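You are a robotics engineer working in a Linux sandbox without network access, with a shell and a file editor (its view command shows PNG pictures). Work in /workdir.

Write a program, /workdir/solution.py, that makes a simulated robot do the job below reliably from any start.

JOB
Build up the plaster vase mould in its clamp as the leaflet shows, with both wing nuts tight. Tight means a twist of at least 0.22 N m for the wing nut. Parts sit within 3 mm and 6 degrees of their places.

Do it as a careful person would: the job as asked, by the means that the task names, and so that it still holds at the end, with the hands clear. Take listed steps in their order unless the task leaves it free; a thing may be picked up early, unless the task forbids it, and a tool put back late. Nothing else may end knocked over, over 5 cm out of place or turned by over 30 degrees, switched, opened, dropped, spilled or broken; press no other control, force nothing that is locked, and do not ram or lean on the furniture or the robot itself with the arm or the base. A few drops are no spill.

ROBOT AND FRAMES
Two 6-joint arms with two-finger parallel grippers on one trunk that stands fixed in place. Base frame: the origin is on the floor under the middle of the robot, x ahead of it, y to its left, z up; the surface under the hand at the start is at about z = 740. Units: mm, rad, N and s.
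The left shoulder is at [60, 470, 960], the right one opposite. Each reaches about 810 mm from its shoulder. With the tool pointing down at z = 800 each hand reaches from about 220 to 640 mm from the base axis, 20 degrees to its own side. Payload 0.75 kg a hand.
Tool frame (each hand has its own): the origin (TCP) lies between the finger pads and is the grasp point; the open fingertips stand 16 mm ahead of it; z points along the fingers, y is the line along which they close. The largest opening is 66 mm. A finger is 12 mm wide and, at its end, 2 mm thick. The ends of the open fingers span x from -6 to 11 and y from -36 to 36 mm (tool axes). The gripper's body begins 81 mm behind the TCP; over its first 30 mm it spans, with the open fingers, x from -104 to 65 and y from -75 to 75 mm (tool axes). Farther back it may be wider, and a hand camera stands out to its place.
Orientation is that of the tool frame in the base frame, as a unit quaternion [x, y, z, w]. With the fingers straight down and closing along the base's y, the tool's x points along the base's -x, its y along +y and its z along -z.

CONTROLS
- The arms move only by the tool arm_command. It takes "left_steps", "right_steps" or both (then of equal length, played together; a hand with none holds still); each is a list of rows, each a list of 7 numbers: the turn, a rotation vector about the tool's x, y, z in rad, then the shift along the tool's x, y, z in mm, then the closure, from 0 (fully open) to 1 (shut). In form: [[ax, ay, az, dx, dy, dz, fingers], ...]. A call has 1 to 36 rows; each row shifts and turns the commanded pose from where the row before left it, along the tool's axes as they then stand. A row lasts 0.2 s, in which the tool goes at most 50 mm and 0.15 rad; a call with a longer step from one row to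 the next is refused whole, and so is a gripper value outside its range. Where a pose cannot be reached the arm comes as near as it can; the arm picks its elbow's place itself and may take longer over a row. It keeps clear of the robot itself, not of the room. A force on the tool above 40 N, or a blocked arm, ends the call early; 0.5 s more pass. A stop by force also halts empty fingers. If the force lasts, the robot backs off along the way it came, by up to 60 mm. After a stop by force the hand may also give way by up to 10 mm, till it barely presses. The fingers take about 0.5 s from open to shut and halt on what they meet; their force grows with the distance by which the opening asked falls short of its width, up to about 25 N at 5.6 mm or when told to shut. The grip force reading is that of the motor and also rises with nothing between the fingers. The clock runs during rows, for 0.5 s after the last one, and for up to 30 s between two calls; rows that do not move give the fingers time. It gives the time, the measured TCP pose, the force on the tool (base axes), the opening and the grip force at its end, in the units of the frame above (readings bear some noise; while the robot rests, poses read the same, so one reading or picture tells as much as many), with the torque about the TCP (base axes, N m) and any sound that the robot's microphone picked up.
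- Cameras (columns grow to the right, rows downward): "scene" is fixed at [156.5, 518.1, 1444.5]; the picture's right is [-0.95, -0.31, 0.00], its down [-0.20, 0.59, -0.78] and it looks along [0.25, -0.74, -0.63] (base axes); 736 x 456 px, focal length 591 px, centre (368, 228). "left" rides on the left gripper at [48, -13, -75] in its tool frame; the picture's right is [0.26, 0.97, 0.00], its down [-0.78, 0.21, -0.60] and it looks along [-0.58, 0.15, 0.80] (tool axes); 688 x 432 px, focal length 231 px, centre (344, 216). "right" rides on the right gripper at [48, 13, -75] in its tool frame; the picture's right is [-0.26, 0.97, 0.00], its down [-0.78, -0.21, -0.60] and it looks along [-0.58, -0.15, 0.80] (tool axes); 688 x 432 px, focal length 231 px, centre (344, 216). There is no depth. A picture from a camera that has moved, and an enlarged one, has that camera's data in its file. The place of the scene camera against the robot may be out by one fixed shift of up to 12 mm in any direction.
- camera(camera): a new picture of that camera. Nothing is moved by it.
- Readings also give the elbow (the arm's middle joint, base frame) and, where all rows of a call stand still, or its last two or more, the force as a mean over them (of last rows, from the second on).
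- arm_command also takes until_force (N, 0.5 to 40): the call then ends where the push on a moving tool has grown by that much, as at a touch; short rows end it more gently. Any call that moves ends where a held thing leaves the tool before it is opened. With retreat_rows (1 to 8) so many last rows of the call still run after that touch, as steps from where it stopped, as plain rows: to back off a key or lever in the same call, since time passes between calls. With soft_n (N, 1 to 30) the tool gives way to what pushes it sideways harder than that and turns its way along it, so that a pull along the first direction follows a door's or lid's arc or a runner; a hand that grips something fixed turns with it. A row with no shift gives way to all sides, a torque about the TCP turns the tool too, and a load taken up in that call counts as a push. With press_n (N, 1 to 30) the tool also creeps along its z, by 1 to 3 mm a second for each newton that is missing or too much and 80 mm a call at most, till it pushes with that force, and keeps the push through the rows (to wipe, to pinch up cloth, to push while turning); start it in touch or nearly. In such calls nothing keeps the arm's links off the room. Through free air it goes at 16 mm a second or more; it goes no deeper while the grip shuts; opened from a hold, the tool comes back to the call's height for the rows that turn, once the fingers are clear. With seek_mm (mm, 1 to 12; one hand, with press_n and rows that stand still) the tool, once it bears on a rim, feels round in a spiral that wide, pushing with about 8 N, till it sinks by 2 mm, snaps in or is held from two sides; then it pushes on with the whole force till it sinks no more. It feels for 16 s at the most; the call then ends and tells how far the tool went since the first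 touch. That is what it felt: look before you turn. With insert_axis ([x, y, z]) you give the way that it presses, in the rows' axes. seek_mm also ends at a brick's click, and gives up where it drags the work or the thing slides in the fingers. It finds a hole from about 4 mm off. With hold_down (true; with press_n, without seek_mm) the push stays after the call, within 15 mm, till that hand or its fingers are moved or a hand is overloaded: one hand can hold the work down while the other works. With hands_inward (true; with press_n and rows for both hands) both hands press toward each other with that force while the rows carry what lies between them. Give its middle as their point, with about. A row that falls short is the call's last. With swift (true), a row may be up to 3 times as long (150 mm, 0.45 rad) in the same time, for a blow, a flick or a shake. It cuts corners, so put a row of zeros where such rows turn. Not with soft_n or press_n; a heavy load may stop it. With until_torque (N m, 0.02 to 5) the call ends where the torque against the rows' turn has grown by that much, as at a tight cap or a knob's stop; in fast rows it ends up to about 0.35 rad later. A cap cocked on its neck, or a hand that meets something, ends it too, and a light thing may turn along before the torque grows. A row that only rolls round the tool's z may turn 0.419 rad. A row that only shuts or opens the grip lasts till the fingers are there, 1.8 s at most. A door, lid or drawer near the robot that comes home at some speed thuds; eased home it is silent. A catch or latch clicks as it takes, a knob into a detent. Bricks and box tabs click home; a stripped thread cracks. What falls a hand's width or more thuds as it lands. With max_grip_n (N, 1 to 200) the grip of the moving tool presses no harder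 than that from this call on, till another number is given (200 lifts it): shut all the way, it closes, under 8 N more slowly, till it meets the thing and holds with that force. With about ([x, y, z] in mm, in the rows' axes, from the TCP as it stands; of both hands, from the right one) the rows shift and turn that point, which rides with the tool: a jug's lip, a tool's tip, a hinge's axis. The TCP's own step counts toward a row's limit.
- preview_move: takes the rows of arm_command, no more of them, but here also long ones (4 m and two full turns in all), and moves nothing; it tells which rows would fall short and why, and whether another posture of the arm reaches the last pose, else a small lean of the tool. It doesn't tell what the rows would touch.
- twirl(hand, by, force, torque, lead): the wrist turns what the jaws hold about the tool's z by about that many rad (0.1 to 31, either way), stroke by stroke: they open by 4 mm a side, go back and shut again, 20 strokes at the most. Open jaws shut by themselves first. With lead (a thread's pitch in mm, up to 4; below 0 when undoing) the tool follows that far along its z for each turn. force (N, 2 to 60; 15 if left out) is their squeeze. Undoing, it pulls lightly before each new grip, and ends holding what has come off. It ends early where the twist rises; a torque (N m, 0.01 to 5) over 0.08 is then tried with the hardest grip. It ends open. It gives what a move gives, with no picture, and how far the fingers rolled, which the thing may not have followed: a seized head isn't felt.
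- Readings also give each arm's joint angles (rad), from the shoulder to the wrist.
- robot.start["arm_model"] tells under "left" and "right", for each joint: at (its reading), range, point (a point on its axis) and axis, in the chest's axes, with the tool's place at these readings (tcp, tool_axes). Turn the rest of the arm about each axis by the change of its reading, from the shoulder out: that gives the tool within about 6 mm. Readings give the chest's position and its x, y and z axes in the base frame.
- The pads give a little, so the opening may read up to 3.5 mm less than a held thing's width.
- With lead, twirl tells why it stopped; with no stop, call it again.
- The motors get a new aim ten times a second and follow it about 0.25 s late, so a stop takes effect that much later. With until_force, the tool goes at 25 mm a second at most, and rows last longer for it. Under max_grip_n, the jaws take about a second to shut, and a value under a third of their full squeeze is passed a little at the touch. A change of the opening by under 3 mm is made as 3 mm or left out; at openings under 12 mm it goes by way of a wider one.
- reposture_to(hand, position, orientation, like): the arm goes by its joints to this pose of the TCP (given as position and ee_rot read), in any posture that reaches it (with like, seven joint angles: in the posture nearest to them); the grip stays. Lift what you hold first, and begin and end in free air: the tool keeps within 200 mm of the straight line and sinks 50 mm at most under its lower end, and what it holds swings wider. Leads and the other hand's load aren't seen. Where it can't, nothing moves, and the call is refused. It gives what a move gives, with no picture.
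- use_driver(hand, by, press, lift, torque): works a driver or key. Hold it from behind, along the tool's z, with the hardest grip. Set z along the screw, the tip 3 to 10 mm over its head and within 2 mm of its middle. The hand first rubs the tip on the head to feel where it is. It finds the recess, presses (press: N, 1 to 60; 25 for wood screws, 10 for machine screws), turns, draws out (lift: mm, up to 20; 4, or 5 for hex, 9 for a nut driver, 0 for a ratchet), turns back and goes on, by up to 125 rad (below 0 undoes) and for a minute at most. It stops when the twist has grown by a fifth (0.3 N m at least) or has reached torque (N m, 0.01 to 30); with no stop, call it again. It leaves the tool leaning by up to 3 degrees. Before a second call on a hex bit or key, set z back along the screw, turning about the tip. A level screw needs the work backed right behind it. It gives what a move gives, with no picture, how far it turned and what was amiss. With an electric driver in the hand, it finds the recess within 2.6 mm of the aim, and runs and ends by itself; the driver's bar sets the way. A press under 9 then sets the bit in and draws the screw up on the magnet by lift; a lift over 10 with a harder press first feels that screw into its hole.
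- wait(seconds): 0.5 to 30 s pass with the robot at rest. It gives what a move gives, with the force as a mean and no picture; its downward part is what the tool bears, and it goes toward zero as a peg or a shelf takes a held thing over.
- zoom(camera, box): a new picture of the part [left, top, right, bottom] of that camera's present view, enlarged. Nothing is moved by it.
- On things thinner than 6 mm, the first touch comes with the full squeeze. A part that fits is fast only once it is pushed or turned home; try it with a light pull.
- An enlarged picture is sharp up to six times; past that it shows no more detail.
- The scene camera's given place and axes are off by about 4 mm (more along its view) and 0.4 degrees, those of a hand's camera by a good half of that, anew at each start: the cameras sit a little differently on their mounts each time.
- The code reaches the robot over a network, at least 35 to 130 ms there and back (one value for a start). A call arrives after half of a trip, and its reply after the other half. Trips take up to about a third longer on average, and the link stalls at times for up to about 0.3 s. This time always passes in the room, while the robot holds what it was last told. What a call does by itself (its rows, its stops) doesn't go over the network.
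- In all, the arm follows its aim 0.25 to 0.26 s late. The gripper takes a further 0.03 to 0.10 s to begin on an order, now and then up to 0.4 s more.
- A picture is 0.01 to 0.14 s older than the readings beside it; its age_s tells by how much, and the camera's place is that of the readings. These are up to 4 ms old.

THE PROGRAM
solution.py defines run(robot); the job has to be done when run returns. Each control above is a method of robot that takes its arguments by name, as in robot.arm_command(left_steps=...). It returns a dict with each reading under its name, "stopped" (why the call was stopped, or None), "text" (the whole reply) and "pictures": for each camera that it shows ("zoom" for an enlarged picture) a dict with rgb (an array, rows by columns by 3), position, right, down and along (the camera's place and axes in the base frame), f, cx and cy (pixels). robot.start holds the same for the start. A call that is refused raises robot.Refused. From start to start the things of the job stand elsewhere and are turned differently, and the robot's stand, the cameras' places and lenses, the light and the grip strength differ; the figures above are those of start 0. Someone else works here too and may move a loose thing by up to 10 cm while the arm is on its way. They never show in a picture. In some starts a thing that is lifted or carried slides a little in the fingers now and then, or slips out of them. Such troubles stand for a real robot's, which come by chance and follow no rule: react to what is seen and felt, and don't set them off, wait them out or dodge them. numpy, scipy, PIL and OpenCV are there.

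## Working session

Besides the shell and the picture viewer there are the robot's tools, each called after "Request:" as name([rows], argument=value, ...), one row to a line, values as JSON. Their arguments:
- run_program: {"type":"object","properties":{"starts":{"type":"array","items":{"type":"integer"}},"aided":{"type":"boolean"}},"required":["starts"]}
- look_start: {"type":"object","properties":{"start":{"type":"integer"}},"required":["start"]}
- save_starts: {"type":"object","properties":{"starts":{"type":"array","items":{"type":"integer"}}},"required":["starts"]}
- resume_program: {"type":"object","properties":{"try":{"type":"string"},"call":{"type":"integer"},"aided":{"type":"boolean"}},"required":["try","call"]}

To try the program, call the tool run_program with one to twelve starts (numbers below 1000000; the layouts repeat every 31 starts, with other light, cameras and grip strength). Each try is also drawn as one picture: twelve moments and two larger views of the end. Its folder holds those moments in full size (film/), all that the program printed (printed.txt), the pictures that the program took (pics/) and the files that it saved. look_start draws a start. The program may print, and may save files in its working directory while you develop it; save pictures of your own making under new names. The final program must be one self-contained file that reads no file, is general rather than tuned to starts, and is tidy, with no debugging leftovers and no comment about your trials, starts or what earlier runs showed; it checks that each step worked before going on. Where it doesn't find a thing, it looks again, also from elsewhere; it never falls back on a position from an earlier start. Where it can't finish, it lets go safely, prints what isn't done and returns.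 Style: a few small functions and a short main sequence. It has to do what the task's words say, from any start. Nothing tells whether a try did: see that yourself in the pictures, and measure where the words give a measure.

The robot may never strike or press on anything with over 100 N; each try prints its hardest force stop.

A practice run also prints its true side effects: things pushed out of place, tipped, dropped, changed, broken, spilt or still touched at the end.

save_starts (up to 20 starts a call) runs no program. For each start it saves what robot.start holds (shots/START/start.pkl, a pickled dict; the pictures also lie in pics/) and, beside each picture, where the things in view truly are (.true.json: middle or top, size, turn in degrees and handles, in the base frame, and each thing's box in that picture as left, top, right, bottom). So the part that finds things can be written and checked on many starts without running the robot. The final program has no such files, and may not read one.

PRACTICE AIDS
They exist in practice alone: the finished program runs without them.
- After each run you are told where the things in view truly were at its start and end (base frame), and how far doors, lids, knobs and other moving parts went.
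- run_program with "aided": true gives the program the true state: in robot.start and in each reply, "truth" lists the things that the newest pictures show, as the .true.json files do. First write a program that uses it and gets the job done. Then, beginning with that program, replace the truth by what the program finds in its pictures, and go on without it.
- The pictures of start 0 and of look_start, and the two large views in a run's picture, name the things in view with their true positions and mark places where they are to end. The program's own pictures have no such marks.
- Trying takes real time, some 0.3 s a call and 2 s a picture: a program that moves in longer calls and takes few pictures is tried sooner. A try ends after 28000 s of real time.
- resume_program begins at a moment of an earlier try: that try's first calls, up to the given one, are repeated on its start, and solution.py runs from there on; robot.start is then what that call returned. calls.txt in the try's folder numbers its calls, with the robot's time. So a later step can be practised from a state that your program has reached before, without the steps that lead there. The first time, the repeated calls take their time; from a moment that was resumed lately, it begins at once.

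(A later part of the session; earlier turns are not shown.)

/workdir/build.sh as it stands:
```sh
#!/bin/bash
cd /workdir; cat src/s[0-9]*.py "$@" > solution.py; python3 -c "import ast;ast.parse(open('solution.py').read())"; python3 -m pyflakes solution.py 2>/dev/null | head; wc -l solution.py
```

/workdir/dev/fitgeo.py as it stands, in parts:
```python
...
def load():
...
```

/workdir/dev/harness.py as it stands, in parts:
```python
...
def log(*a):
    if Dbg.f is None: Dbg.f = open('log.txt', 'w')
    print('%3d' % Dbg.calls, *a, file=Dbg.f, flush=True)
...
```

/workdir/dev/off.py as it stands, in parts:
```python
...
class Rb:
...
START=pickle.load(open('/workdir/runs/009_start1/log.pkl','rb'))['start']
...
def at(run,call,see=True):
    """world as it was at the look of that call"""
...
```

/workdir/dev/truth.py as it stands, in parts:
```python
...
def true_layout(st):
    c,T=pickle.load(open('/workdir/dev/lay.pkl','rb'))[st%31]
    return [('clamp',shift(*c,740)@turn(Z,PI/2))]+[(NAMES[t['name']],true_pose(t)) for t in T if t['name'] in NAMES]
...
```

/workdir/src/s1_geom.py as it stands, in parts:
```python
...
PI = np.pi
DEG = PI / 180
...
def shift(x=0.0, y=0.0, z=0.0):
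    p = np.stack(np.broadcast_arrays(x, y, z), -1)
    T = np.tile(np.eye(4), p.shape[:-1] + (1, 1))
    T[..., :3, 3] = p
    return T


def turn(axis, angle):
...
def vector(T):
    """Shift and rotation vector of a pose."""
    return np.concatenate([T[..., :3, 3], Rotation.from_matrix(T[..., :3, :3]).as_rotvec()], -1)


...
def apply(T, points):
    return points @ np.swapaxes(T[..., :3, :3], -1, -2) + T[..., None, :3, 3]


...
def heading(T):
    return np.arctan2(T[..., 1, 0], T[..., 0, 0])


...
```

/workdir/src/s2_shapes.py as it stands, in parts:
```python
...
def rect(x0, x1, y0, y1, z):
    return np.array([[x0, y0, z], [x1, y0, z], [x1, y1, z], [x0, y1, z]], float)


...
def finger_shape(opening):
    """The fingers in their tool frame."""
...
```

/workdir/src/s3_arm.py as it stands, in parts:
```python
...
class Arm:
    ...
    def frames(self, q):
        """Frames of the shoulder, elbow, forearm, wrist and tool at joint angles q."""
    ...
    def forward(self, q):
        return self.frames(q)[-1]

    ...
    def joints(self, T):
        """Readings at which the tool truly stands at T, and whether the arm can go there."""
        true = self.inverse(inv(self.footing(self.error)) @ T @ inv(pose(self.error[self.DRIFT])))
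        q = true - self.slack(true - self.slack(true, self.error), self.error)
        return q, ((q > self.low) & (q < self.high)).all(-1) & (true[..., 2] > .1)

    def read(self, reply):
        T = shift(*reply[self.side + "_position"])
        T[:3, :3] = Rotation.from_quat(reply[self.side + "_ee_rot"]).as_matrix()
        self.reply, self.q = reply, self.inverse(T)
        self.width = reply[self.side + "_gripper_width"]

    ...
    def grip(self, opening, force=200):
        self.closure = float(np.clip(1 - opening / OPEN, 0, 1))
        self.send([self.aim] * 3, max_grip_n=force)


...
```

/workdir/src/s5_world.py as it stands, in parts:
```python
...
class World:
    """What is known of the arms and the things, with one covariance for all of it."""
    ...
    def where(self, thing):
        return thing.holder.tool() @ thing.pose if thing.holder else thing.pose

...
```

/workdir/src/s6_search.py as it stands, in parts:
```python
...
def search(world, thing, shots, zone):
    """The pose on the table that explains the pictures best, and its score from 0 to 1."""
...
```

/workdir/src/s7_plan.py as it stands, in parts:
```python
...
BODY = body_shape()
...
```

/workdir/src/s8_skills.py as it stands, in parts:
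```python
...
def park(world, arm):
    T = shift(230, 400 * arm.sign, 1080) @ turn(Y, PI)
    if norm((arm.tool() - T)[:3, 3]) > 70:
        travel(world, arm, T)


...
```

```bash
cd /workdir; ls runs/011_start9 runs/011_start9/film | head -40; ls runs/011_start9/ov | head -80 | tr '\n' ' '; cat dev/truth.py; python3 -c "
import pickle
L=pickle.load(open('runs/009_start1/log.pkl','rb'));s=L['start'];print(s.keys());import pprint;pprint.pprint(s['arm_model']['right'],width=200)"
```

```text
runs/011_start9:
calls.txt
film
film.png
log.txt
ov
pics
printed.txt
solution.py
state021.pkl

runs/011_start9/film:
00_0s.png
01_14s.png
02_19s.png
03_36s.png
04_44s.png
05_61s.png
06_94s.png
07_105s.png
08_113s.png
09_133s.png
10_141s.png
11_154s.png
003.jpg 003.pic 003.pkl 005.jpg 005.pic 005.pkl 007.jpg 007.pic 007.pkl 009.jpg 009.pic 009.pkl 011.jpg 011.pic 011.pkl 015.jpg 015.pic 015.pkl 017.jpg 017.pic 017.pkl 019.jpg 019.pic 019.pkl 021.jpg 021.pic 021.pkl 023.jpg 023.pic 023.pkl 025.jpg 025.pic 025.pkl 032.jpg 032.pic 032.pkl 035.jpg 035.pic 035.pkl 040.jpg 040.pic 040.pkl 043.jpg 043.pic 043.pkl 045.jpg 045.pic 045.pkl NAMES={'plaster foot piece':'foot piece','plaster mould half':'mould half','mould band':'band','plaster pouring collar':'collar','clamp bar':'bar','wing nut':'wing nut'}
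def true_pose(t):
    x,y,z=t['centre']; T=shift(x,y,740)@turn(Z,t['yaw']*DEG)
    if t['name']=='plaster mould half': T=T@shift(0,-18,0)
    if t['name']=='wing nut': T=T@shift(0,10.5,8.45)@turn(X,PI/2)
    return T
def true_layout(st):
    c,T=pickle.load(open('/workdir/dev/lay.pkl','rb'))[st%31]
    return [('clamp',shift(*c,740)@turn(Z,PI/2))]+[(NAMES[t['name']],true_pose(t)) for t in T if t['name'] in NAMES]
def put_truth(w,st,spread=(.4,.4,.1,.05,.05,.4)):
    L=true_layout(st)
    for t in w.things:
        k=[i for i,(n,_) in enumerate(L) if n==t.name]
        if k: w.put(t,L.pop(k[0])[1],spread)
        else: print('missing',st,t.name)
def pose_error(name,T,st):
    best=None
    for n,U in true_layout(st):
        if n!=name: continue
        d=(T[:3,3]-U[:3,3]); y=wrap(heading(T)-heading(U),{'mould half':2*PI,'wing nut':2*PI,'collar':1e-6}.get(name,PI))
        if best is None or norm(d)<best[0]: best=(norm(d),y/DEG)
    return best
dict_keys(['stopped', 'text', 'clock', 'left_position', 'left_ee_rot', 'left_force', 'left_ft_torque', 'left_gripper_width', 'left_finger_force', 'left_joint angles', 'left_elbow', 'right_position', 'right_ee_rot', 'right_force', 'right_ft_torque', 'right_gripper_width', 'right_finger_force', 'right_joint angles', 'right_elbow', 'chest position', 'chest axes', 'truth', 'pictures', 'arm_model'])
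{'at': [0.87633, 0.12811, 0.0, 1.42035, 0.0, 1.60448, 0.87528],
 'axis': [[0.0, 0.0, 1.0], [-0.7684, 0.6399, 0.0], [0.0, 0.0, 0.0], [-0.7684, 0.6399, 0.0], [0.6398, 0.7683, 0.0222], [-0.7684, 0.6399, 0.0001], [-0.0074, -0.0087, -0.9999]],
 'point': [[60.0, -470.0, -48.0], [60.0, -470.0, 0.0], [60.0, -470.0, 0.0], [122.3, -395.2, 289.9], [250.3, -241.5, 294.4], [314.3, -164.7, 296.6], [313.5, -165.6, 191.9]],
 'range': [[-3.05433, 3.05433], [-1.81514, 1.22173], [0.0, 0.0], [0.03491, 3.10669], [-3.05433, 3.05433], [-1.8326, 2.19911], [-3.05433, 3.05433]],
 'slides': [False, False, False, False, False, False, False],
 'tcp': [312.9, -166.4, 96.9],
 'tool_axes': [[-1.0, -0.0003, 0.0066], [-0.0004, 1.0, -0.0087], [-0.0066, -0.0087, -0.9999]]}
```

```bash
cd /workdir; ls runs/011_start9/*.png runs/011_start9/*.jpg 2>/dev/null; grep -n "preview" -r dev/*.py | head; grep -rn "preview" runs/*/calls.txt | head -3
```

```text
runs/011_start9/film.png
```

View /workdir/runs/011_start9/film.png

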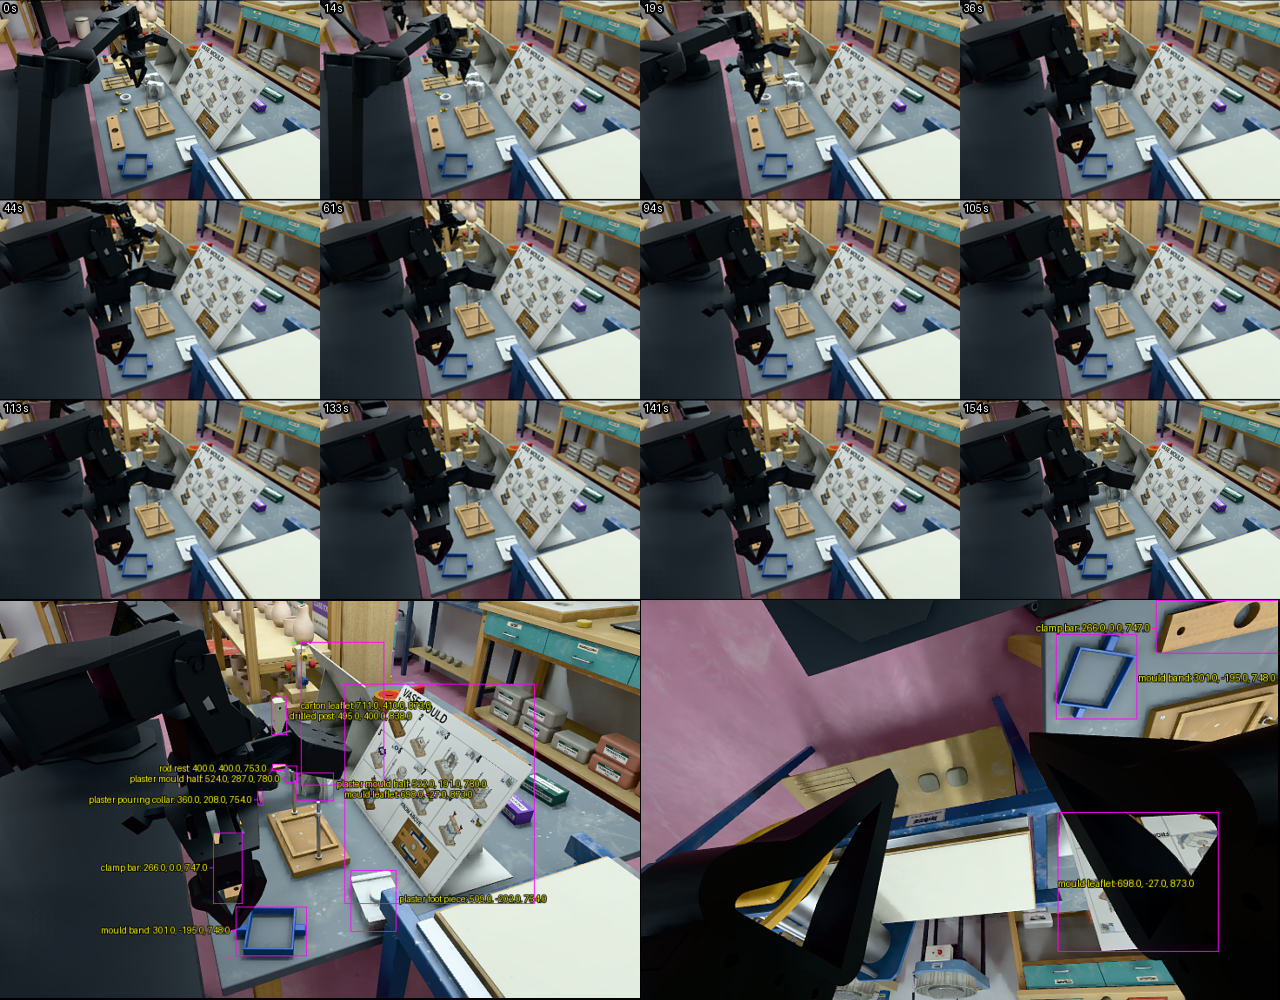

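```bash
cd /workdir; export OMP_NUM_THREADS=1 OPENBLAS_NUM_THREADS=1; cat > /tmp/a.py <<'E'
exec(open('/workdir/dev/off.py').read())
for run,calls in (('011_start4',(43,45)),('011_start18',(45,47)),('011_start9',(43,45))):
    for c in calls:
        w,arm,pic=at(run,c,False)
        F=arm.frames(arm.q)
        print(run,c,arm.side,'q',arm.q,'elbow',F[1][:3,3],'wrist',F[2][:3,3],'tcp',F[4][:3,3],'x',F[4][:3,0],'z',F[4][:3,2])
E
python3 /tmp/a.py; grep -n "" runs/011_start18/calls.txt | sed -n 45,52p | cut -c1-300
```

```text
011_start4 43 right q [ 1.3  1.   1.1 -0.5  1.3 -1. ] elbow [ 138.4 -227.6 1129.4] wrist [217.9  17.7 976.1] tcp [296.1 -46.1 803.8] x [ 0.7 -0.5  0.5] z [ 0.4 -0.3 -0.9]
011_start4 45 right q [ 1.3  1.   1.1 -0.5  1.3 -1. ] elbow [ 138.4 -227.2 1128.8] wrist [217.9  18.5 975.9] tcp [296.3 -45.8 803.8] x [ 0.7 -0.5  0.5] z [ 0.4 -0.3 -0.9]
011_start18 45 right q [ 1.3  0.6  2.  -1.3  0.8  2.3] elbow [ 109.4 -304.  1212. ] wrist [ 150.9 -163.8  950.1] tcp [ 288.  -165.1  804.8] x [-0.7 -0.  -0.7] z [ 0.7 -0.  -0.7]
011_start18 47 right q [ 1.3  0.7  2.  -1.4  0.7  2.5] elbow [ 115.6 -284.5 1196.7] wrist [ 151.  -165.6  923.6] tcp [ 288.4 -167.8  778.5] x [-0.7 -0.  -0.7] z [ 0.7 -0.  -0.7]
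011_start9 43 left q [-1.1  0.7  1.8  0.7  1.   0.6] elbow [ 136.9  298.5 1201.1] wrist [213.3 127.8 966.5] tcp [298.9 196.5 799.6] x [0.5 0.7 0.5] z [ 0.4  0.3 -0.8]
011_start9 45 left q [-1.2  0.7  1.8  0.7  1.   0.6] elbow [ 140.2  287.9 1192. ] wrist [213.5 121.2 953.5] tcp [301.7 191.3 788.5] x [0.5 0.7 0.6] z [ 0.4  0.4 -0.8]
45:45 149.8 s camera
46:46 152.0 s arm_command
47:47 152.1 s camera
48:48 153.8 s arm_command
49:49 154.6 s arm_command
50:50 155.4 s arm_command
51:51 156.2 s arm_command
52:52 157.0 s arm_command
```

View /workdir/runs/011_start18/film.png

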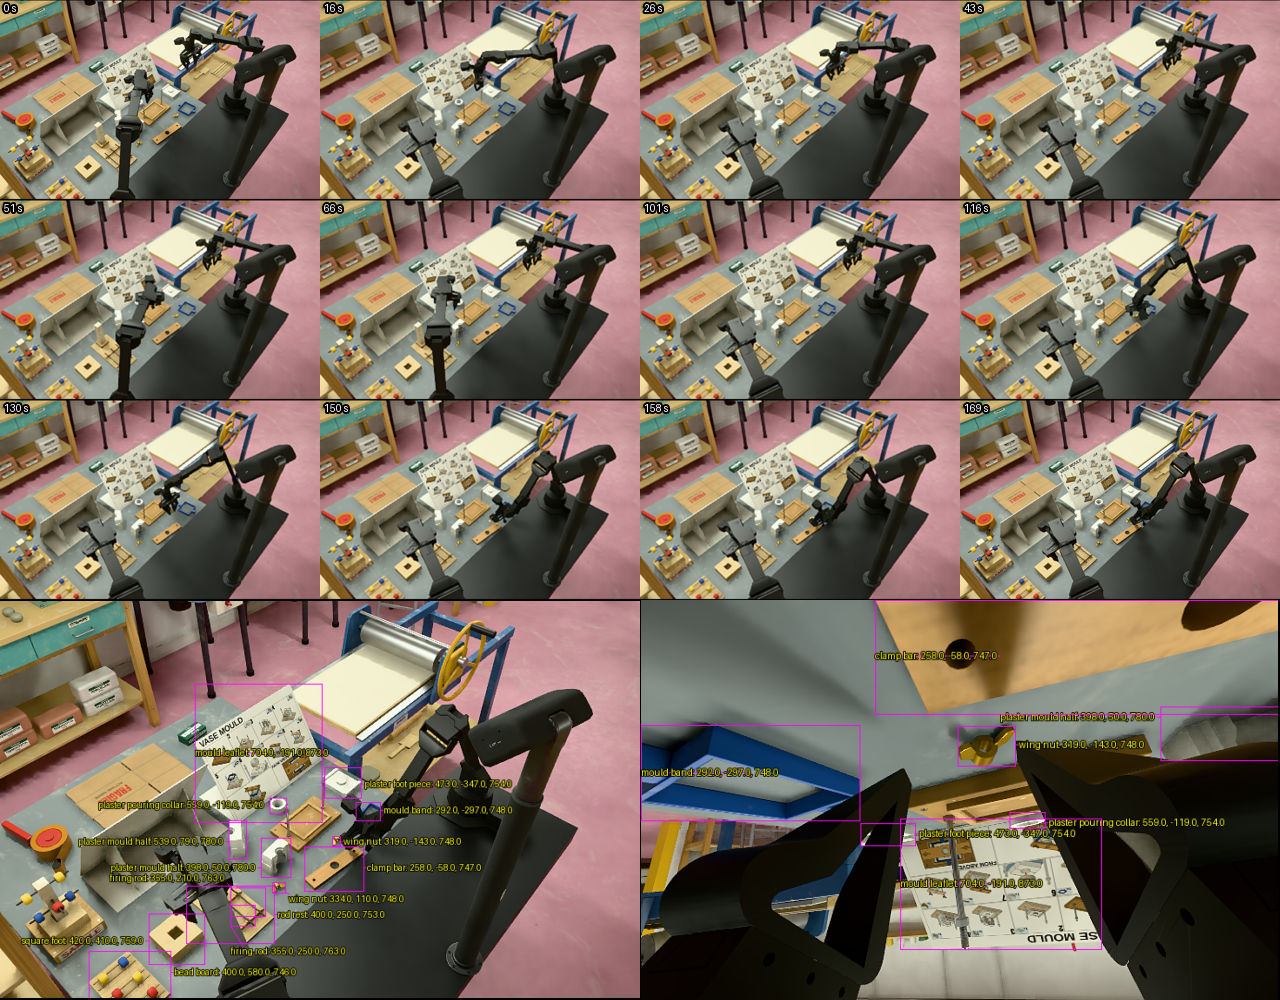

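```bash
cd /workdir; cat > dev/x3.py <<'E'
def run(robot):
    import pickle, time
    rng = np.random.default_rng(0); out = []
    w = World(robot)
    for arm in w.arms: park(w, arm)
    t0 = time.time()
    for k in range(700):
        arm = w.arms[k % 2]
        y = rng.uniform(-330, 330); z = rng.uniform(750, 1100) if k % 4 > 1 else rng.uniform(750, 800)
        R = turn(Z, rng.uniform(-PI, PI)) @ turn(Y, rng.uniform(0, 50) * DEG) @ turn(Z, rng.uniform(-PI, PI)) @ turn(Y, PI)
        T = shift(np.arange(430, 150, -8.), y, z) @ R
        q, ok = arm.joints(T)
        if ok.sum() < 12: continue
        T = T[ok]
        P = np.concatenate([arm.forward(arm.aim)[None], T])
        rows = [[*v[3:], *v[:3], 0.3] for v in vector(inv(P[:-1]) @ P[1:]).tolist()]
        try: r = robot.preview_move(**{arm.side + '_steps': rows})
        except robot.Refused as e: r = {'text': 'REF ' + str(e)}
        out.append((arm.side, T, r['text']))
        if time.time() - t0 > 420: break
    pickle.dump(out, open('prev.pkl', 'wb')); print(len(out), list(r.keys()))
E
./build.sh dev/x3.py
```

```text
1213 solution.py
```

Request:
run_program(starts=[4], aided=true)

```text
start 4: the program ran to its end; ended at 61 s after 409 calls; force stops 0; side effects: none; picture: runs/012_start4/film.png
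truly, at the start (base frame, mm): plaster foot piece middle [475.0, -231.0, 754.0], turned -108.0 degrees; plaster mould half middle [472.0, 143.0, 780.0], turned 57.0 degrees; plaster mould half middle [374.0, 211.0, 780.0], turned 92.0 degrees; mould band middle [312.0, -245.0, 748.0], turned -96.0 degrees; plaster pouring collar middle [555.0, 240.0, 754.0], turned 178.0 degrees; clamp bar middle [253.0, 58.0, 747.0], turned -85.0 degrees; wing nut middle [388.0, 119.0, 748.0], turned -155.0 degrees; wing nut middle [299.0, -102.0, 748.0], turned 115.0 degrees; firing rod middle [355.0, 310.0, 763.0], turned 0.0 degrees; drilled post middle [495.0, 350.0, 838.0], turned -90.0 degrees; firing rod middle [355.0, 350.0, 763.0], turned 0.0 degrees; firing rod middle [355.0, 390.0, 763.0], turned 0.0 degrees; rod rest middle [400.0, 350.0, 753.0], turned -90.0 degrees
truly, at the end (base frame, mm): plaster foot piece middle [475.0, -231.0, 754.0], turned -108.0 degrees; plaster mould half middle [472.0, 143.0, 780.0], turned 57.0 degrees; plaster mould half middle [374.0, 211.0, 780.0], turned 92.0 degrees; mould band middle [312.0, -245.0, 748.0], turned -96.0 degrees; plaster pouring collar middle [555.0, 240.0, 754.0], turned 178.0 degrees; clamp bar middle [253.0, 58.0, 747.0], turned -85.0 degrees; wing nut middle [388.0, 119.0, 748.0], turned -155.0 degrees; wing nut middle [299.0, -102.0, 748.0], turned 115.0 degrees; firing rod middle [355.0, 390.0, 763.0], turned 0.0 degrees; firing rod middle [355.0, 350.0, 763.0], turned 0.0 degrees; firing rod middle [355.0, 310.0, 763.0], turned 0.0 degrees; drilled post middle [495.0, 350.0, 838.0], turned -90.0 degrees; rod rest middle [400.0, 350.0, 753.0], turned -90.0 degrees; square foot middle [420.0, 510.0, 759.0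], turned -90.0 degrees
406 ['stopped', 'text', 'every row is in reach', 'truth', 'pictures']
```

```bash
cd /workdir; export OMP_NUM_THREADS=1; cat > /tmp/a.py <<'E'
import pickle,re,collections
o=pickle.load(open('runs/012_start4/prev.pkl','rb'))
c=collections.Counter(re.sub(r'[-\d.]+','N',t)[:160] for _,_,t in o)
for k,v in c.most_common(8): print(v,repr(k))
print([t for _,_,t in o if 'body' in t][:2])
E
python3 /tmp/a.py | cut -c1-1500
```

```text
120 'every row is in reach'
22 "left hand would fall short: row N, N, N, N, N, N, N, N, N (row N: the arm would meet the robot's body; short by N mm and N rad; no clear posture reaches the las"
16 "left hand would fall short: row N, N, N, N, N, N, N (row N: the arm would meet the robot's body; short by N mm and N rad; no clear posture reaches the last pose"
15 'left hand would fall short: row N, N, N, N, N, N, N, N, N, N, N, N, N, N, N, N, N, N, N, N, N, N, N, N, N, N, N, N, N, N, N, N, N, N, N (row N: joint N at its e'
15 "right hand would fall short: row N, N, N, N, N, N, N (row N: the arm would meet the robot's body; short by N mm and N rad; no clear posture reaches the last pos"
14 "right hand would fall short: row N, N, N, N, N, N, N, N, N, N (row N: the arm would meet the robot's body; short by N mm and N rad; no clear posture reaches the"
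14 "right hand would fall short: row N, N, N, N, N, N, N, N, N (row N: the arm would meet the robot's body; short by N mm and N rad; no clear posture reaches the la"
12 "right hand would fall short: row N, N, N, N, N, N, N, N (row N: the arm would meet the robot's body; short by N mm and N rad; no clear posture reaches the last "
["right hand would fall short: row 3, 4, 5, 6, 7, 8, 9, 10, 11, 12 (row 3: the arm would meet the robot's body; short by 10.0 mm and 0.0 rad; no clear posture reaches the last pose from here)", "left hand would fall short: row 26, 27, 28, 29, 30, 31 (row 26: the arm would meet the robot's body; short by 7.0 mm and 0.0 rad; no clear posture reaches the last pose from here)"]
```

```bash
cd /workdir; export OMP_NUM_THREADS=1; cat > /tmp/a.py <<'E'
exec(open('/workdir/dev/off.py').read())
import re
o=pickle.load(open('runs/012_start4/prev.pkl','rb'))
w=World(Rb(START)); D=[]
for side,T,t in o:
    arm=w.arms[side=='left']
    m=re.search(r'row (\d+): the arm would meet.*?short by ([\d.]+) mm',t)
    if m and int(m[1])>1:
        k=int(m[1])-1; U=T[k].copy(); U[0,3]+=min(float(m[2]),8); D.append((side,U,1))
    elif 'every' in t: D.append((side,T[-1],0))
pickle.dump(D,open('/tmp/D.pkl','wb'))
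print(len(D),sum(d[2] for d in D))
B=np.vstack(BODY.corners)
rows=[]
for side,U,hit in D:
    if hit:
        arm=w.arms[side=='left']; F=arm.frames(arm.joints(U)[0]); P=apply(U,B); k=P[:,0].argmin()
        rows.append([arm.sign,*U[:3,3],*F[2][:3,3],*P[k],*B[k]])
rows=np.array(rows); rows=rows[np.argsort(rows[:,8])]
np.set_printoptions(precision=0,suppress=True,linewidth=200,threshold=100000)
print(rows[::3])
import collections
print(collections.Counter(re.sub(r'[-\d.]+','N',t.split('(')[1])[:90] for _,_,t in o if '(' in t).most_common(8))
E
python3 /tmp/a.py | cut -c1-1500
```

```text
334 214
[[  -1.  204. -300.  799.  333. -338.  946.  186. -381.  920. -110.  -27.  -93.]
 [  -1.  206. -321.  791.  280. -323.  977.  159. -336.  880.   71.   33.  -65.]
 [  -1.  198. -265.  793.  293. -309.  962.  146. -325.  915. -110.  -27.  -93.]
 [  -1.  262. -303.  760.  235. -294.  957.  164. -290.  852.   33.  -79. -105.]
 [  -1.  238. -259.  778.  218. -273.  977.  148. -283. 1014.   48.  -45. -245.]
 [  -1.  220. -248.  781.  229. -313.  969.  112. -268.  877. -110.   27.  -93.]
 [  -1.  230. -257.  752.  272. -249.  947.  163. -243.  844.   33.   79.  -77.]
 [  -1.  209. -281.  799.  261. -256.  990.  128. -234.  911. -110.   27.  -93.]
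 [  -1.  218. -326.  786.  266. -229.  954.  147. -218.  855. -110.   27.  -93.]
 [  -1.  242. -252.  778.  227. -183.  964.  153. -200.  863.  -28.   79. -105.]
 [  -1.  206. -175.  759.  291. -247.  925.  154. -180.  896. -110.   27.  -93.]
 [  -1.  276. -307.  757.  220. -210.  922.  152. -169.  929.   48.  -45. -245.]
 [  -1.  222. -197.  797.  221. -197.  997.  112. -166.  952. -110.   27. -155.]
 [  -1.  282.  -70.  756.  213. -109.  939.  148. -153.  955.   48.   45. -245.]
 [  -1.  222. -192.  781.  254. -192.  978.  139. -138.  889. -110.   27.  -93.]
 [  -1.  246.  -65.  751.  241. -212.  887.  160. -129.  834.   33.   79. -105.]
 [  -1.  289. -103.  772.  197.  -83.  948.  129. -120.  968.   48.   45. -245.]
 [   1.  211.  -46.  835.  170.  -43. 1031.   94. -117.  970. -110.  -27. -155.]
 [  -1.  222.  -97.  815.  168. -113. 1006.   92. -111. 1032.   48.   45. -245.]
 [   1.  246.  -54.  777.  193. -100.  964.  118. -105.  990.   48.   45. -245.]
 [  -1.  269.  -97.  751.  232.  -79.  946.  165.  -95.  838.   33.   79. -105.]
 [  -1.  230. -119.  759.  246.  -89.  956.  157.  -79.  837.  -28.   79.  -77.]
 [  -1.  307. -117.  758.  164. -110.  897.   94.  -71.  888.  -48.   45. -245.]
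 [  -1.  212.  -79.  771.  362.  -89.  903.  217.  -64.  884.  -28.   79.  -77.]
 [  -1.  210.  -72.  776.  282.  -83.  962.  162.  -61.  865.   71.  -33.  -65.]
 [   1.  262. -108.  767.  227.  -39.  951.  163.  -54.  842.   33.  -79. -105.]
 [  -1.  218.  -95.  834.  212.    6. 1007.  129.  -45.  924.   33.   79. -105.]
 [   1.  238.   39.  759.  239.   38.  958.  156.  -39.  852. -110.  -27.  -93.]
 [   1.  230.  -54.  764.  251.  -52.  963.  157.  -34.  849.  -28.   79.  -77.]
 [  -1.  222.   -6.  795.  261.  -24.  990.  154.  -29.  885.   33.   79.  -77.]
 [   1.  262.   70.  760.  199.   13.  940.  127.  -18.  955.   48.  -45. -245.]
 [   1.  202.  -16.  776.  257.  -33.  968.  145.  -16.  861.   71.   33.  -65.]
 [   1.  226.    0.  762.  231.  -10.  962.  150.   -8.  829.   71.   33.  -65.]
 [   1.  198.  -53.  765.  276.   35.  926.  152.   -5.  842.   71.   33.  -65.]
 [   1.  222.   33.  785.  226.   38.  985.  115.    4.  881. -110.  -27.  -93.]
 [   1.  235.   43.  757.  242.   29.  956.  158.    7.  834.   33.  -79.  -77.]
 [  -1.  262.  111.  771.  191.   29.  939.  113.   13.  952.   48.  -45. -245.]
 [   1.  217.    0.  773.  276.  -23.  963.  164.   22.  873.   33.   79.  -77.]
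 [   1.  238.   57.  756.  239.   58.  955.  155.   37.  833.   33.  -79.  -77.]
 [  -1.  276.   59.  791.  139.   73.  936.   65.   44.  931.   48.  -45. -245.]
 [   1.  221.   33.  770.  243.  105.  955.  122.   45.  878. -110.  -27.  -93.]
 [  -1.  238.   62.  770.  239.   59.  970.  154.   47.  848.   33.   79.  -77.]
 [  -1.  293.   61.  795.  163.   42.  945.   85.   56.  939.   48.  -45. -245.]
 [  -1.  211.   75.  760.  212.   78.  960.   99.   66.  853. -110.   27.  -93.]
 [  -1.  238.   90.  763.  235.   90.  963.  154.   68.  867.   33.  -79. -105.]
 [   1.  236.   91.  783.  232.   87.  983.  152.   71.  886.  -28.  -79. -105.]
 [  -1.  308.   57.  758.  190.   60.  919.  113.   79.  918.  -48.   45. -245.]
 [  -1.  254.    2.  788.  185.   44.  970.  121.   90.  985.   48.  -45. -245.]
 [  -1.  251.  106.  784.  197.   63.  971.  135.   96. 1009.   48.  -45. -245.]
 [   1.  230.  123.  789.  247.  110.  987.  153.  102.  871.   33.   79.  -77.]
 [  -1.  278.   91.  775.  130.   76.  908.   58.  110.  900.   48.   45. -245.]
 [   1.  214.   42.  788.  290.  160.  931.  165.  119.  858.   33.  -79.  -77.]
 [   1.  206.  151.  791.  237.  112.  984.  139.  129.  864.   71.  -33.  -65.]
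 [   1.  214.  173.  793.  156.  109.  972.   60.  136.  902. -110.  -27. -155.]
 [   1.  218.  276.  786.  290.  151.  923.  165.  148.  831. -110.  -27.  -93.]
 [   1.  174.   91.  863.  254.  196. 1013.  134.  167.  917.   71.   33.  -65.]
 [   1.  278.  273.  780.  203.  219.  957.  138.  174.  967.  -48.  -45. -245.]
 [   1.  246.  182.  784.  216.  173.  981.  148.  189.  875.  -28.  -79. -105.]
 [   1.  180.  307.  836.  132.  182.  984.   37.  201.  909. -110.  -27. -155.]
 [   1.  227.  177.  800.  227.  177.  999.  146.  206.  877.   33.   79.  -77.]
 [   1.  211.  213.  770.  340.  185.  920.  198.  219.  884.   33.   79.  -77.]
 [   1.  212.  247.  785.  345.  217.  931.  201.  221.  896.  -28.  -79.  -77.]
 [   1.  234.  246.  794.  240.  245.  993.  153.  228.  873.   33.   79.  -77.]
 [   1.  230.  204.  795.  229.  288.  977.  123.  232.  952. -110.  -27. -155.]
 [   1.  214.  209.  781.  318.  291.  930.  182.  249.  884.   33.  -79.  -77.]
 [   1.  244.  273.  750.  260.  251.  948.  165.  262.  833.   33.  -79.  -77.]
 [   1.  230.  306.  790.  261.  245.  977.  159.  283.  876.  -28.  -79.  -77.]
 [   1.  228.  299.  779.  255.  232.  965.  158.  296.  870.   33.   79.  -77.]
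 [   1.  182.  217.  762.  250.  348.  897.  109.  321.  835. -110.  -27.  -93.]
 [   1.  254.  259.  773.  238.  400.  913.  162.  340.  830.   33.   79. -105.]
 [   1.  298.  302.  802.  160.  326.  945.   90.  362.  934.   48.  -45. -245.]
 [   1.  206.  330.  783.  265.  378.  968.  130.  393.  891. -110.   27.  -93.]]
[("row N: the arm would meet the robot's body; short by N mm and N rad; no clear posture reac", 217), ('row N: joint N at its end ', 67), ("row N: the arm can't take that pose from this posture; short by N mm and N rad; no clear p", 2)]
```

```bash
cd /workdir; export OMP_NUM_THREADS=1; cat > /tmp/a.py <<'E'
exec(open('/workdir/dev/off.py').read())
D=pickle.load(open('/tmp/D.pkl','rb'))
U=np.array([d[1] for d in D]); hit=np.array([d[2] for d in D])>0
W=np.vstack([BODY.wire,finger_shape(46).wire]); P=apply(U,W)
def dist(P,a,b):
    dx,dz=P[...,0]-a,P[...,2]-b
    return np.where((dx>0)&(dz>0),np.hypot(dx,dz),np.maximum(dx,dz)).min(-1)
res=[]
for a in range(40,200,10):
    for b in range(700,940,10):
        d=dist(P,a,b); res.append((d[hit].std(),a,b,d[hit].mean(),d[hit].max(),d[hit].min(),np.sort(d[~hit])[:3]))
for r in sorted(res,key=lambda r:r[0])[:4]: print(r)
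_,a,b=sorted(res,key=lambda r:r[0])[0][:3]; d=dist(P,a,b)
o=np.argsort(-d*hit)[:10]
for k in o: print(D[k][0],round(d[k]),U[k][:3,3],U[k][:3,0],U[k][:3,2])
# capsule model
from scipy.optimize import least_squares
def f(p):
    a,b=p[:2]; S=p[2:].reshape(-1,4)
    Q=apply(U,S[:,:3]); dx,dz=Q[...,0]-a,Q[...,2]-b
    d=(np.where((dx>0)&(dz>0),np.hypot(dx,dz),np.maximum(dx,dz))-S[:,3]).min(1)
    return np.where(hit,d,np.minimum(d,0))
p=np.r_[140,820,0,0,0,20,0,0,-90,60,0,0,-160,50,0,0,-200,50,50,0,-80,30,-80,0,-120,30,0,50,-90,30,0,-50,-90,30]
r=least_squares(f,p,loss='soft_l1',f_scale=3); print(r.x[:2],r.x[2:].reshape(-1,4),np.percentile(f(r.x)[hit],[0,5,25,50,75,95,100]))
E
python3 /tmp/a.py | cut -c1-1500
```

```text
(np.float64(8.467342742024028), 190, 830, np.float64(-11.03496374966226), np.float64(20.561280450916797), np.float64(-58.79874098956472), array([-17.5,  -8.8,  -6.6]))
(np.float64(8.604844769526876), 190, 820, np.float64(-7.95410518446692), np.float64(30.561280450916797), np.float64(-53.62860282481233), array([-17.5,  -6.1,  -3.8]))
(np.float64(8.627615389533911), 180, 820, np.float64(-0.8381295866395793), np.float64(30.561280450916797), np.float64(-48.79874098956472), array([-7.5,  1.2,  3.4]))
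(np.float64(8.7065327848939), 190, 840, np.float64(-14.081558829936759), np.float64(10.561280450916797), np.float64(-61.85282999650127), array([-17.5, -16.4, -13.6]))
right 21 [ 187.  -323.4  877.8] [ 0.6 -0.8  0.1] [ 0.5  0.3 -0.8]
left 6 [174.   90.8 863.4] [-0.9  0.2  0.3] [-0.4 -0.5 -0.7]
left 1 [182.  247.7 859. ] [-1.   0.2 -0.2] [ 0.3  0.5 -0.8]
left 0 [252.  322.2 753.2] [ 0.4  0.9 -0. ] [-0. -0. -1.]
left 190 [ 158.   298.1 1044.4] [-0.1  0.9 -0.3] [-0.3 -0.4 -0.9]
left 138 [158.  264.7 985.6] [-1.  -0.2 -0.1] [ 0.1  0.  -1. ]
right 12 [ 158.  -261.3  862. ] [-0.3 -0.9  0.2] [-0.2 -0.1 -1. ]
left 95 [158.  110.1 950.4] [ 0.6  0.7 -0.4] [-0.5 -0.1 -0.9]
right 87 [ 166.  -212.9  935.2] [0.1 0.9 0.3] [ 0.1  0.3 -0.9]
right 62 [ 158.  -188.5  913.9] [ 0.5 -0.8 -0.4] [-0.4  0.2 -0.9]
[196.9 833.1] [[  -0.1    2.     0.7   12.9]
 [   2.3   -0.5  -54.9   33.9]
 [ -10.3   -1.2 -164.5   38. ]
 [  -0.    -0.  -200.    50. ]
 [  41.3   -9.3  -73.4    0. ]
 [ -72.5    1.4 -108.6   17.3]
 [   0.5   41.8  -80.    15.7]
 [  -0.8  -41.6  -81.2   14.9]] [-52.  -20.2  -3.9   0.1   3.1   7.4  30.1]
```

```bash
cd /workdir; export OMP_NUM_THREADS=1; cat > /tmp/a.py <<'E'
exec(open('/workdir/dev/off.py').read())
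D=pickle.load(open('/tmp/D.pkl','rb'))
U=np.array([d[1] for d in D]); hit=np.array([d[2] for d in D])>0
U=U[hit]
W=np.vstack([BODY.wire,finger_shape(46).wire]); P=apply(U,W)
a,b=180,830
dx,dz=P[...,0]-a,P[...,2]-b
d=np.where((dx>0)&(dz>0),np.hypot(dx,dz),np.maximum(dx,dz)); k=d.argmin(1); d=d.min(1)
R=np.c_[d,W[k],P[np.arange(len(k)),k],U[:,:3,3],U[:,2,2]*100]
np.set_printoptions(precision=0,suppress=True,linewidth=200,threshold=100000)
R=R[np.argsort(R[:,0])]
print(R[:14]);print(R[14:-20:7]);print(R[-20:])
E
python3 /tmp/a.py | cut -c1-1500
```

```text
[[ -52.    9.   79.  -77.  128.  -41.  775.  198.   44.  760.  -66.]
 [ -36.   71.  -33. -112.  144.   -2.  784.  278.  -11.  759.  -71.]
 [ -35.   71.   33. -112.  143.  105.  795.  278.   91.  775.  -67.]
 [ -30.   71.   33. -102.  150.  215.  800.  270.  208.  754.  -78.]
 [ -29.  -11.  -36.  -10.  151. -280.  796.  190. -284.  792.  -99.]
 [ -22.   33.   79. -105.  158. -244.  806.  268. -310.  763.  -82.]
 [ -22.   33.  -79. -105.  158.  140.  803.  277.  191.  764.  -83.]
 [ -22.   71.   33.  -75.  158.  131.  807.  254.  114.  760.  -95.]
 [ -22.   71.   15.  -65.  158.  276.  807.  230.  324.  762.  -78.]
 [ -22.   71.  -33.  -95.  154.   50.  808.  276.   59.  791.  -73.]
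 [ -21.   71.  -33.  -95.  159.  -50.  809.  278.  -30.  782.  -79.]
 [ -20.   33.  -79.  -94.  160.   44.  807.  262.  111.  771.  -84.]
 [ -20.   33.   79. -105.  160.  287.  810.  270.  215.  777.  -64.]
 [ -18.   71.  -33.  -65.  162.  -90.  809.  230. -145.  758.  -89.]]
[[ -18.   71.   33. -112.  162.  260.  785.  286.  307.  753.  -66.]
 [ -16.   33.   79. -105.  164.  -84.  810.  297.  -60.  796.  -65.]
 [ -13.   33.  -79. -102.  167.  319.  815.  298.  302.  802.  -71.]
 [ -12.  -48.   45. -143.  168.  -74.  817.  307. -117.  758.  -70.]
 [ -10.   33.  -79.  -77.  170. -297.  816.  269. -317.  762.  -95.]
 [  -9. -110.   27.  -96.  171. -187.  817.  286. -265.  764.  -93.]
 [  -7.    9.  -79.  -77.  173. -321.  823.  251. -286.  753.  -93.]
 [  -6.   28.  -50.  -46.  174.  -99.  824.  212.  -43.  796.  -95.]
 [  -5.    9.  -79.  -77.  174.  -17.  825.  258.   15.  760.  -93.]
 [  -5.   33.  -79.  -77.  150.   34.  825.  254.    2.  788.  -91.]
 [  -4.   21.  -48.  -38.  176.  105.  826.  206.  151.  791.  -97.]
 [  -3.   33.   76.  -77.  173.  216.  827.  253.  258.  760.  -95.]
 [  -2.  -29.  -50.  -46.  178.  245.  827.  230.  204.  795.  -91.]
 [  -2.  -25.   48.  -38.  178. -211.  828.  222. -192.  781.  -99.]
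 [  -1.  -15.  -42.  -21.  179.   94.  827.  214.   82.  795.  -95.]
 [  -0.  -29.   50.  -56.  180.   19.  816.  238.   19.  761.  -99.]
 [   0.   28.   50.  -51.  180.  110.  830.  245.  101.  790.  -96.]
 [   0.   19.  -48.  -36.  180.   81.  824.  214.   42.  788.  -71.]
 [   1.  -29.  -50.  -46.  181.  158.  826.  242.  155.  786.  -99.]
 [   1.    8.  -25.   16.  177.  235.  831.  182.  248.  859.  -85.]
 [   1.   21.   48.  -38.  181.   14.  827.  217.    0.  773.  -95.]
 [   2.  -29.   50.  -46.  182.  -34.  825.  234.  -14.  777.  -92.]
 [   2.    8.   25.   16.  182.  223.  796.  206.  204.  802.  -92.]
 [   3.  -28.   49.  -44.  183.    9.  830.  225.   26.  775.  -88.]
 [   3.   21.   48.  -38.  183. -164.  832.  230. -146.  791.  -95.]
 [   4.   28.  -50.  -46.  184.  254.  831.  230.  235.  777.  -99.]]
[[   4.  -29.   50.  -46.  184.  -83.  804.  230. -119.  759.  -99.]
 [   4.   -2.   25.   16.  184.   70.  761.  214.   71.  761.  -76.]
 [   4.   -2.   25.   16.  184.  306.  777.  214.  307.  776.  -77.]
 [   4.   -2.   25.   16.  184. -295.  793.  214. -295.  790.  -69.]
 [   4.   28.   50.  -51.  184. -315.  831.  245. -320.  784. -100.]
 [   5.   19.   48.  -36.  184.  236.  831.  234.  246.  794. -100.]
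 [   5.   11.   32.   -0.  184.  -95.  833.  218.  -95.  834.  -86.]
 [   5.   18.  -47.  -33.  185. -339.  832.  230. -316.  800.  -92.]
 [   5.   27.   50.  -59.  185.   70.  829.  250.   88.  783.  -97.]
 [   5.  -24.   48.  -36.  185.  257.  812.  226.  226.  774.  -97.]
 [   5.  -29.  -50.  -46.  185.   41.  827.  237.   68.  783. -100.]
 [   5.  -28.  -49.  -44.  185.   31.  830.  230.   60.  783. -100.]
 [   5.  -24.   50.  -66.  185. -213.  829.  242. -252.  778.  -94.]
 [   5.   28.   50.  -46.  185. -134.  823.  234. -127.  769.  -96.]
 [   5.   28.  -50.  -46.  185.    4.  826.  235.  -19.  778. -100.]
 [   5.   28.  -50.  -46.  185.  239.  817.  236.  220.  767. -100.]
 [   6.  -29.  -50.  -46.  186. -143.  810.  234. -119.  760. -100.]
 [   6.   -2.   25.   16.  168.  102.  836.  174.   91.  863.  -75.]
 [   7.   28.   50.  -46.  187. -178.  817.  241. -164.  770. -100.]
 [  21.   -2.   25.   16.  177. -331.  851.  187. -323.  878.  -84.]]
```

```bash
cd /workdir; cat > dev/x3.py <<'E'
def run(robot):
    import pickle, time
    rng = np.random.default_rng(1); out = []
    w = World(robot)
    for arm in w.arms: park(w, arm)
    t0 = time.time()
    for k in range(1000):
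        arm = w.arms[k % 2]
        if k % 250 == 0:
            op = (64, 30, 64, 54)[k // 250]
            for a in w.arms: a.grip(op)
        y = rng.uniform(-200, 200)
        if k < 250:
            R = turn(Z, PI / 2 + PI * rng.integers(2) + rng.uniform(-15, 15) * DEG) @ turn(Y, PI + rng.uniform(-30, 30) * DEG)
            T = shift(rng.uniform(240, 275), y, np.arange(805, 735, -2.)) @ R
        else:
            R = turn(Z, rng.uniform(-PI, PI)) @ turn(Y, PI + rng.uniform(-52, 52) * DEG)
            T = shift(np.arange(360, 200, -5.), y, rng.uniform(750, 780)) @ R
        q, ok = arm.joints(T)
        if ok.sum() < 12: continue
        T = T[ok]
        P = np.concatenate([arm.forward(np.linspace(arm.aim, q[ok][0], 3)[:2]), T])[:37]; T = P[1:]
        rows = [[*v[3:], *v[:3], arm.closure] for v in vector(inv(P[:-1]) @ P[1:]).tolist()]
        try: r = robot.preview_move(**{arm.side + '_steps': rows})
        except robot.Refused as e: r = {'text': 'REF ' + str(e)}
        out.append((arm.side, T, r['text'], op))
        if time.time() - t0 > 420: break
    pickle.dump(out, open('prev.pkl', 'wb')); print(len(out))
E
./build.sh dev/x3.py
```

```text
1220 solution.py
```

Request:
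run_program(starts=[9], aided=true)

```text
start 9: the program ran to its end; ended at 68 s after 622 calls; force stops 0; side effects: none; picture: runs/013_start9/film.png
truly, at the start (base frame, mm): plaster foot piece middle [509.0, -202.0, 754.0], turned 83.0 degrees; plaster mould half middle [515.0, 197.0, 780.0], turned -39.0 degrees; plaster mould half middle [524.0, 287.0, 780.0], turned 3.0 degrees; mould band middle [301.0, -195.0, 748.0], turned 69.0 degrees; plaster pouring collar middle [360.0, 208.0, 754.0], turned -23.0 degrees; clamp bar middle [266.0, 0.0, 747.0], turned -92.0 degrees; wing nut middle [331.0, 129.0, 748.0], turned 4.0 degrees; wing nut middle [335.0, 282.0, 748.0], turned 126.0 degrees; drilled post middle [495.0, 400.0, 838.0], turned -90.0 degrees; firing rod middle [355.0, 361.0, 763.0], turned 0.0 degrees; firing rod middle [355.0, 401.0, 763.0], turned 0.0 degrees; firing rod middle [355.0, 441.0, 763.0], turned 0.0 degrees; rod rest middle [400.0, 400.0, 753.0], turned -90.0 degrees; mould leaflet middle [698.0, -27.0, 873.0], turned -90.0 degrees; square foot middle [420.0, 560.0, 759.0], turned -90.0 degrees; carton leaflet middle [711.0, 410.0, 873.0], turned 90.0 degrees
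truly, at the end (base frame, mm): plaster foot piece middle [509.0, -202.0, 754.0], turned 83.0 degrees; plaster mould half middle [515.0, 197.0, 780.0], turned -39.0 degrees; plaster mould half middle [524.0, 287.0, 780.0], turned 3.0 degrees; mould band middle [301.0, -195.0, 748.0], turned 69.0 degrees; plaster pouring collar middle [360.0, 208.0, 754.0], turned -23.0 degrees; clamp bar middle [266.0, 0.0, 747.0], turned -92.0 degrees; wing nut middle [331.0, 129.0, 748.0], turned 4.0 degrees; wing nut middle [335.0, 282.0, 748.0], turned 126.0 degrees; firing rod middle [355.0, 401.0, 763.0], turned 0.0 degrees; firing rod middle [355.0, 441.0, 763.0], turned 0.0 degrees; firing rod middle [355.0, 361.0, 763.0], turned 0.0 degrees; drilled post middle [495.0, 400.0, 838.0], turned -90.0 degrees; rod rest middle [400.0, 400.0, 753.0], turned -90.0 degrees; square foot middle [420.0, 560.0, 759.0], turned -90.0 degrees
611
```

```bash
cd /workdir; export OMP_NUM_THREADS=1; cat > /tmp/a.py <<'E'
exec(open('/workdir/dev/off.py').read())
import re
from scipy.optimize import least_squares
o=[(*r,46.2) for r in pickle.load(open('runs/012_start4/prev.pkl','rb'))]+pickle.load(open('runs/013_start9/prev.pkl','rb'))
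D=[]
for i,(side,T,t,op) in enumerate(o):
    m=re.search(r'short: row (\d+).*?\(row (\d+): the arm would meet.*?short by ([\d.]+) mm',t)
    if m and int(m[1])>3 and m[1]==m[2]:
        k=int(m[1])-1; U=T[k].copy(); d=(T[k-1]-T[k])[:3,3]
        if norm(d)>9: continue
        U[:3,3]+=d/norm(d)*float(m[3]); D.append((U,1,op,norm(d),float(m[3])))
    elif 'every' in t: D.append((T[-1],0,op,0,0))
U=np.array([d[0] for d in D]); hit=np.array([d[1] for d in D])>0; op=np.array([d[2] for d in D])
print(len(D),hit.sum(),np.percentile([d[4] for d in D if d[1]],[0,10,50,90,100]))
def wire(lo,hi,n=9):
    t=np.linspace(0,1,n)[:,None]; return np.vstack([a+t*(b-a) for A,B in ((lo,np.roll(lo,-1,0)),(hi,np.roll(hi,-1,0)),(lo,hi)) for a,b in zip(A,B)])
def parts(p):
    return [wire(rect(p[2],p[3],-p[4],p[4],p[5]),rect(p[2],p[3],-p[4],p[4],-105)),
            wire(rect(-p[6],p[6],-p[7],p[7],-97),rect(-p[6],p[6],-p[7],p[7],-245)),
            wire(rect(p[8],-45,-p[9],p[9],p[10]),rect(p[8],-45,-p[9],p[9],-155)),
            wire(rect(40,p[11],-p[12],p[12],p[13]),rect(40,p[11],-p[12],p[12],-112))]
def sd(P,a,b):
    dx,dz=P[...,0]-a,P[...,2]-b
    return np.where((dx>0)&(dz>0),np.hypot(dx,dz),np.maximum(dx,dz)).min(-1)
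FW=np.array([apply(T,finger_shape(o).wire) for T,o in zip(U,op)])
p0=np.array([185,833,-28,33,79,-77,48,45,-110,27,-93,71,33,-65.])
def each(p): return np.array([sd(FW,*p[:2])]+[sd(apply(U,W),*p[:2]) for W in parts(p)])
def f(p):
    d=each(p).min(0); return np.r_[np.where(hit,d,np.minimum(d,0)),.05*(p-p0)]
r=least_squares(f,p0,loss='soft_l1',f_scale=1); print(r.x); E=each(r.x)
for k in range(5):
    m=hit&(E.argmin(0)==k); print(k,m.sum(),np.percentile(E[k][m],[0,5,25,50,75,95,100]) if m.any() else '')
E=each(p0)
for k in range(5):
    m=hit&(E.argmin(0)==k); print(k,m.sum(),np.percentile(E[k][m],[0,5,25,50,75,95,100]) if m.any() else '')
for st in range(20):
    print([ (round(T[0,3]),round(heading(T)/DEG)) for n,T in true_layout(st) if n=='bar'],end='')
E
python3 /tmp/a.py | cut -c1-1500
```

```text
934 605 [ 3.  4.  6.  9. 11.]
[ 174.5  835.6  -17.3   13.5   74.4  -78.3   38.3   10.2 -101.7   19.1 -100.8   56.8    0.7  -78. ]
0 277 [-6.8 -3.2 -1.5  0.2  4.9  9.7 15.1]
1 205 [-4.3 -3.3 -1.2 -0.1  1.4  4.4  8.9]
2 8 [-9.5 -7.8 -1.8  0.3  0.8  1.   1.1]
3 58 [-24.3 -20.3 -10.6  -0.8   2.7   5.7   9.5]
4 57 [-16.9 -12.7  -3.3  -0.8   3.4   7.8  10.9]
0 288 [-14.6 -13.1 -11.2  -8.4  -2.9  -0.1  17.5]
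1 158 [-27.5 -20.7 -15.4 -12.2  -7.1  -2.   -0.1]
2 7 [-16.5 -16.2 -15.6 -15.2 -15.1 -12.9 -12. ]
3 57 [-41.2 -38.7 -25.  -14.5 -11.7  -6.9  -4. ]
4 95 [-39.2 -35.9 -25.7 -21.  -14.4  -7.1  -2.6]
[(258, -95)][(330, -84)][(305, -116)][(317, -87)][(253, -85)][(295, 86)][(309, -94)][(311, -91)][(304, -90)][(266, -92)][(330, -105)][(255, -84)][(358, -93)][(296, -104)][(306, -106)][(302, -83)][(276, -90)][(383, 68)][(258, -97)][(356, -104)]
```

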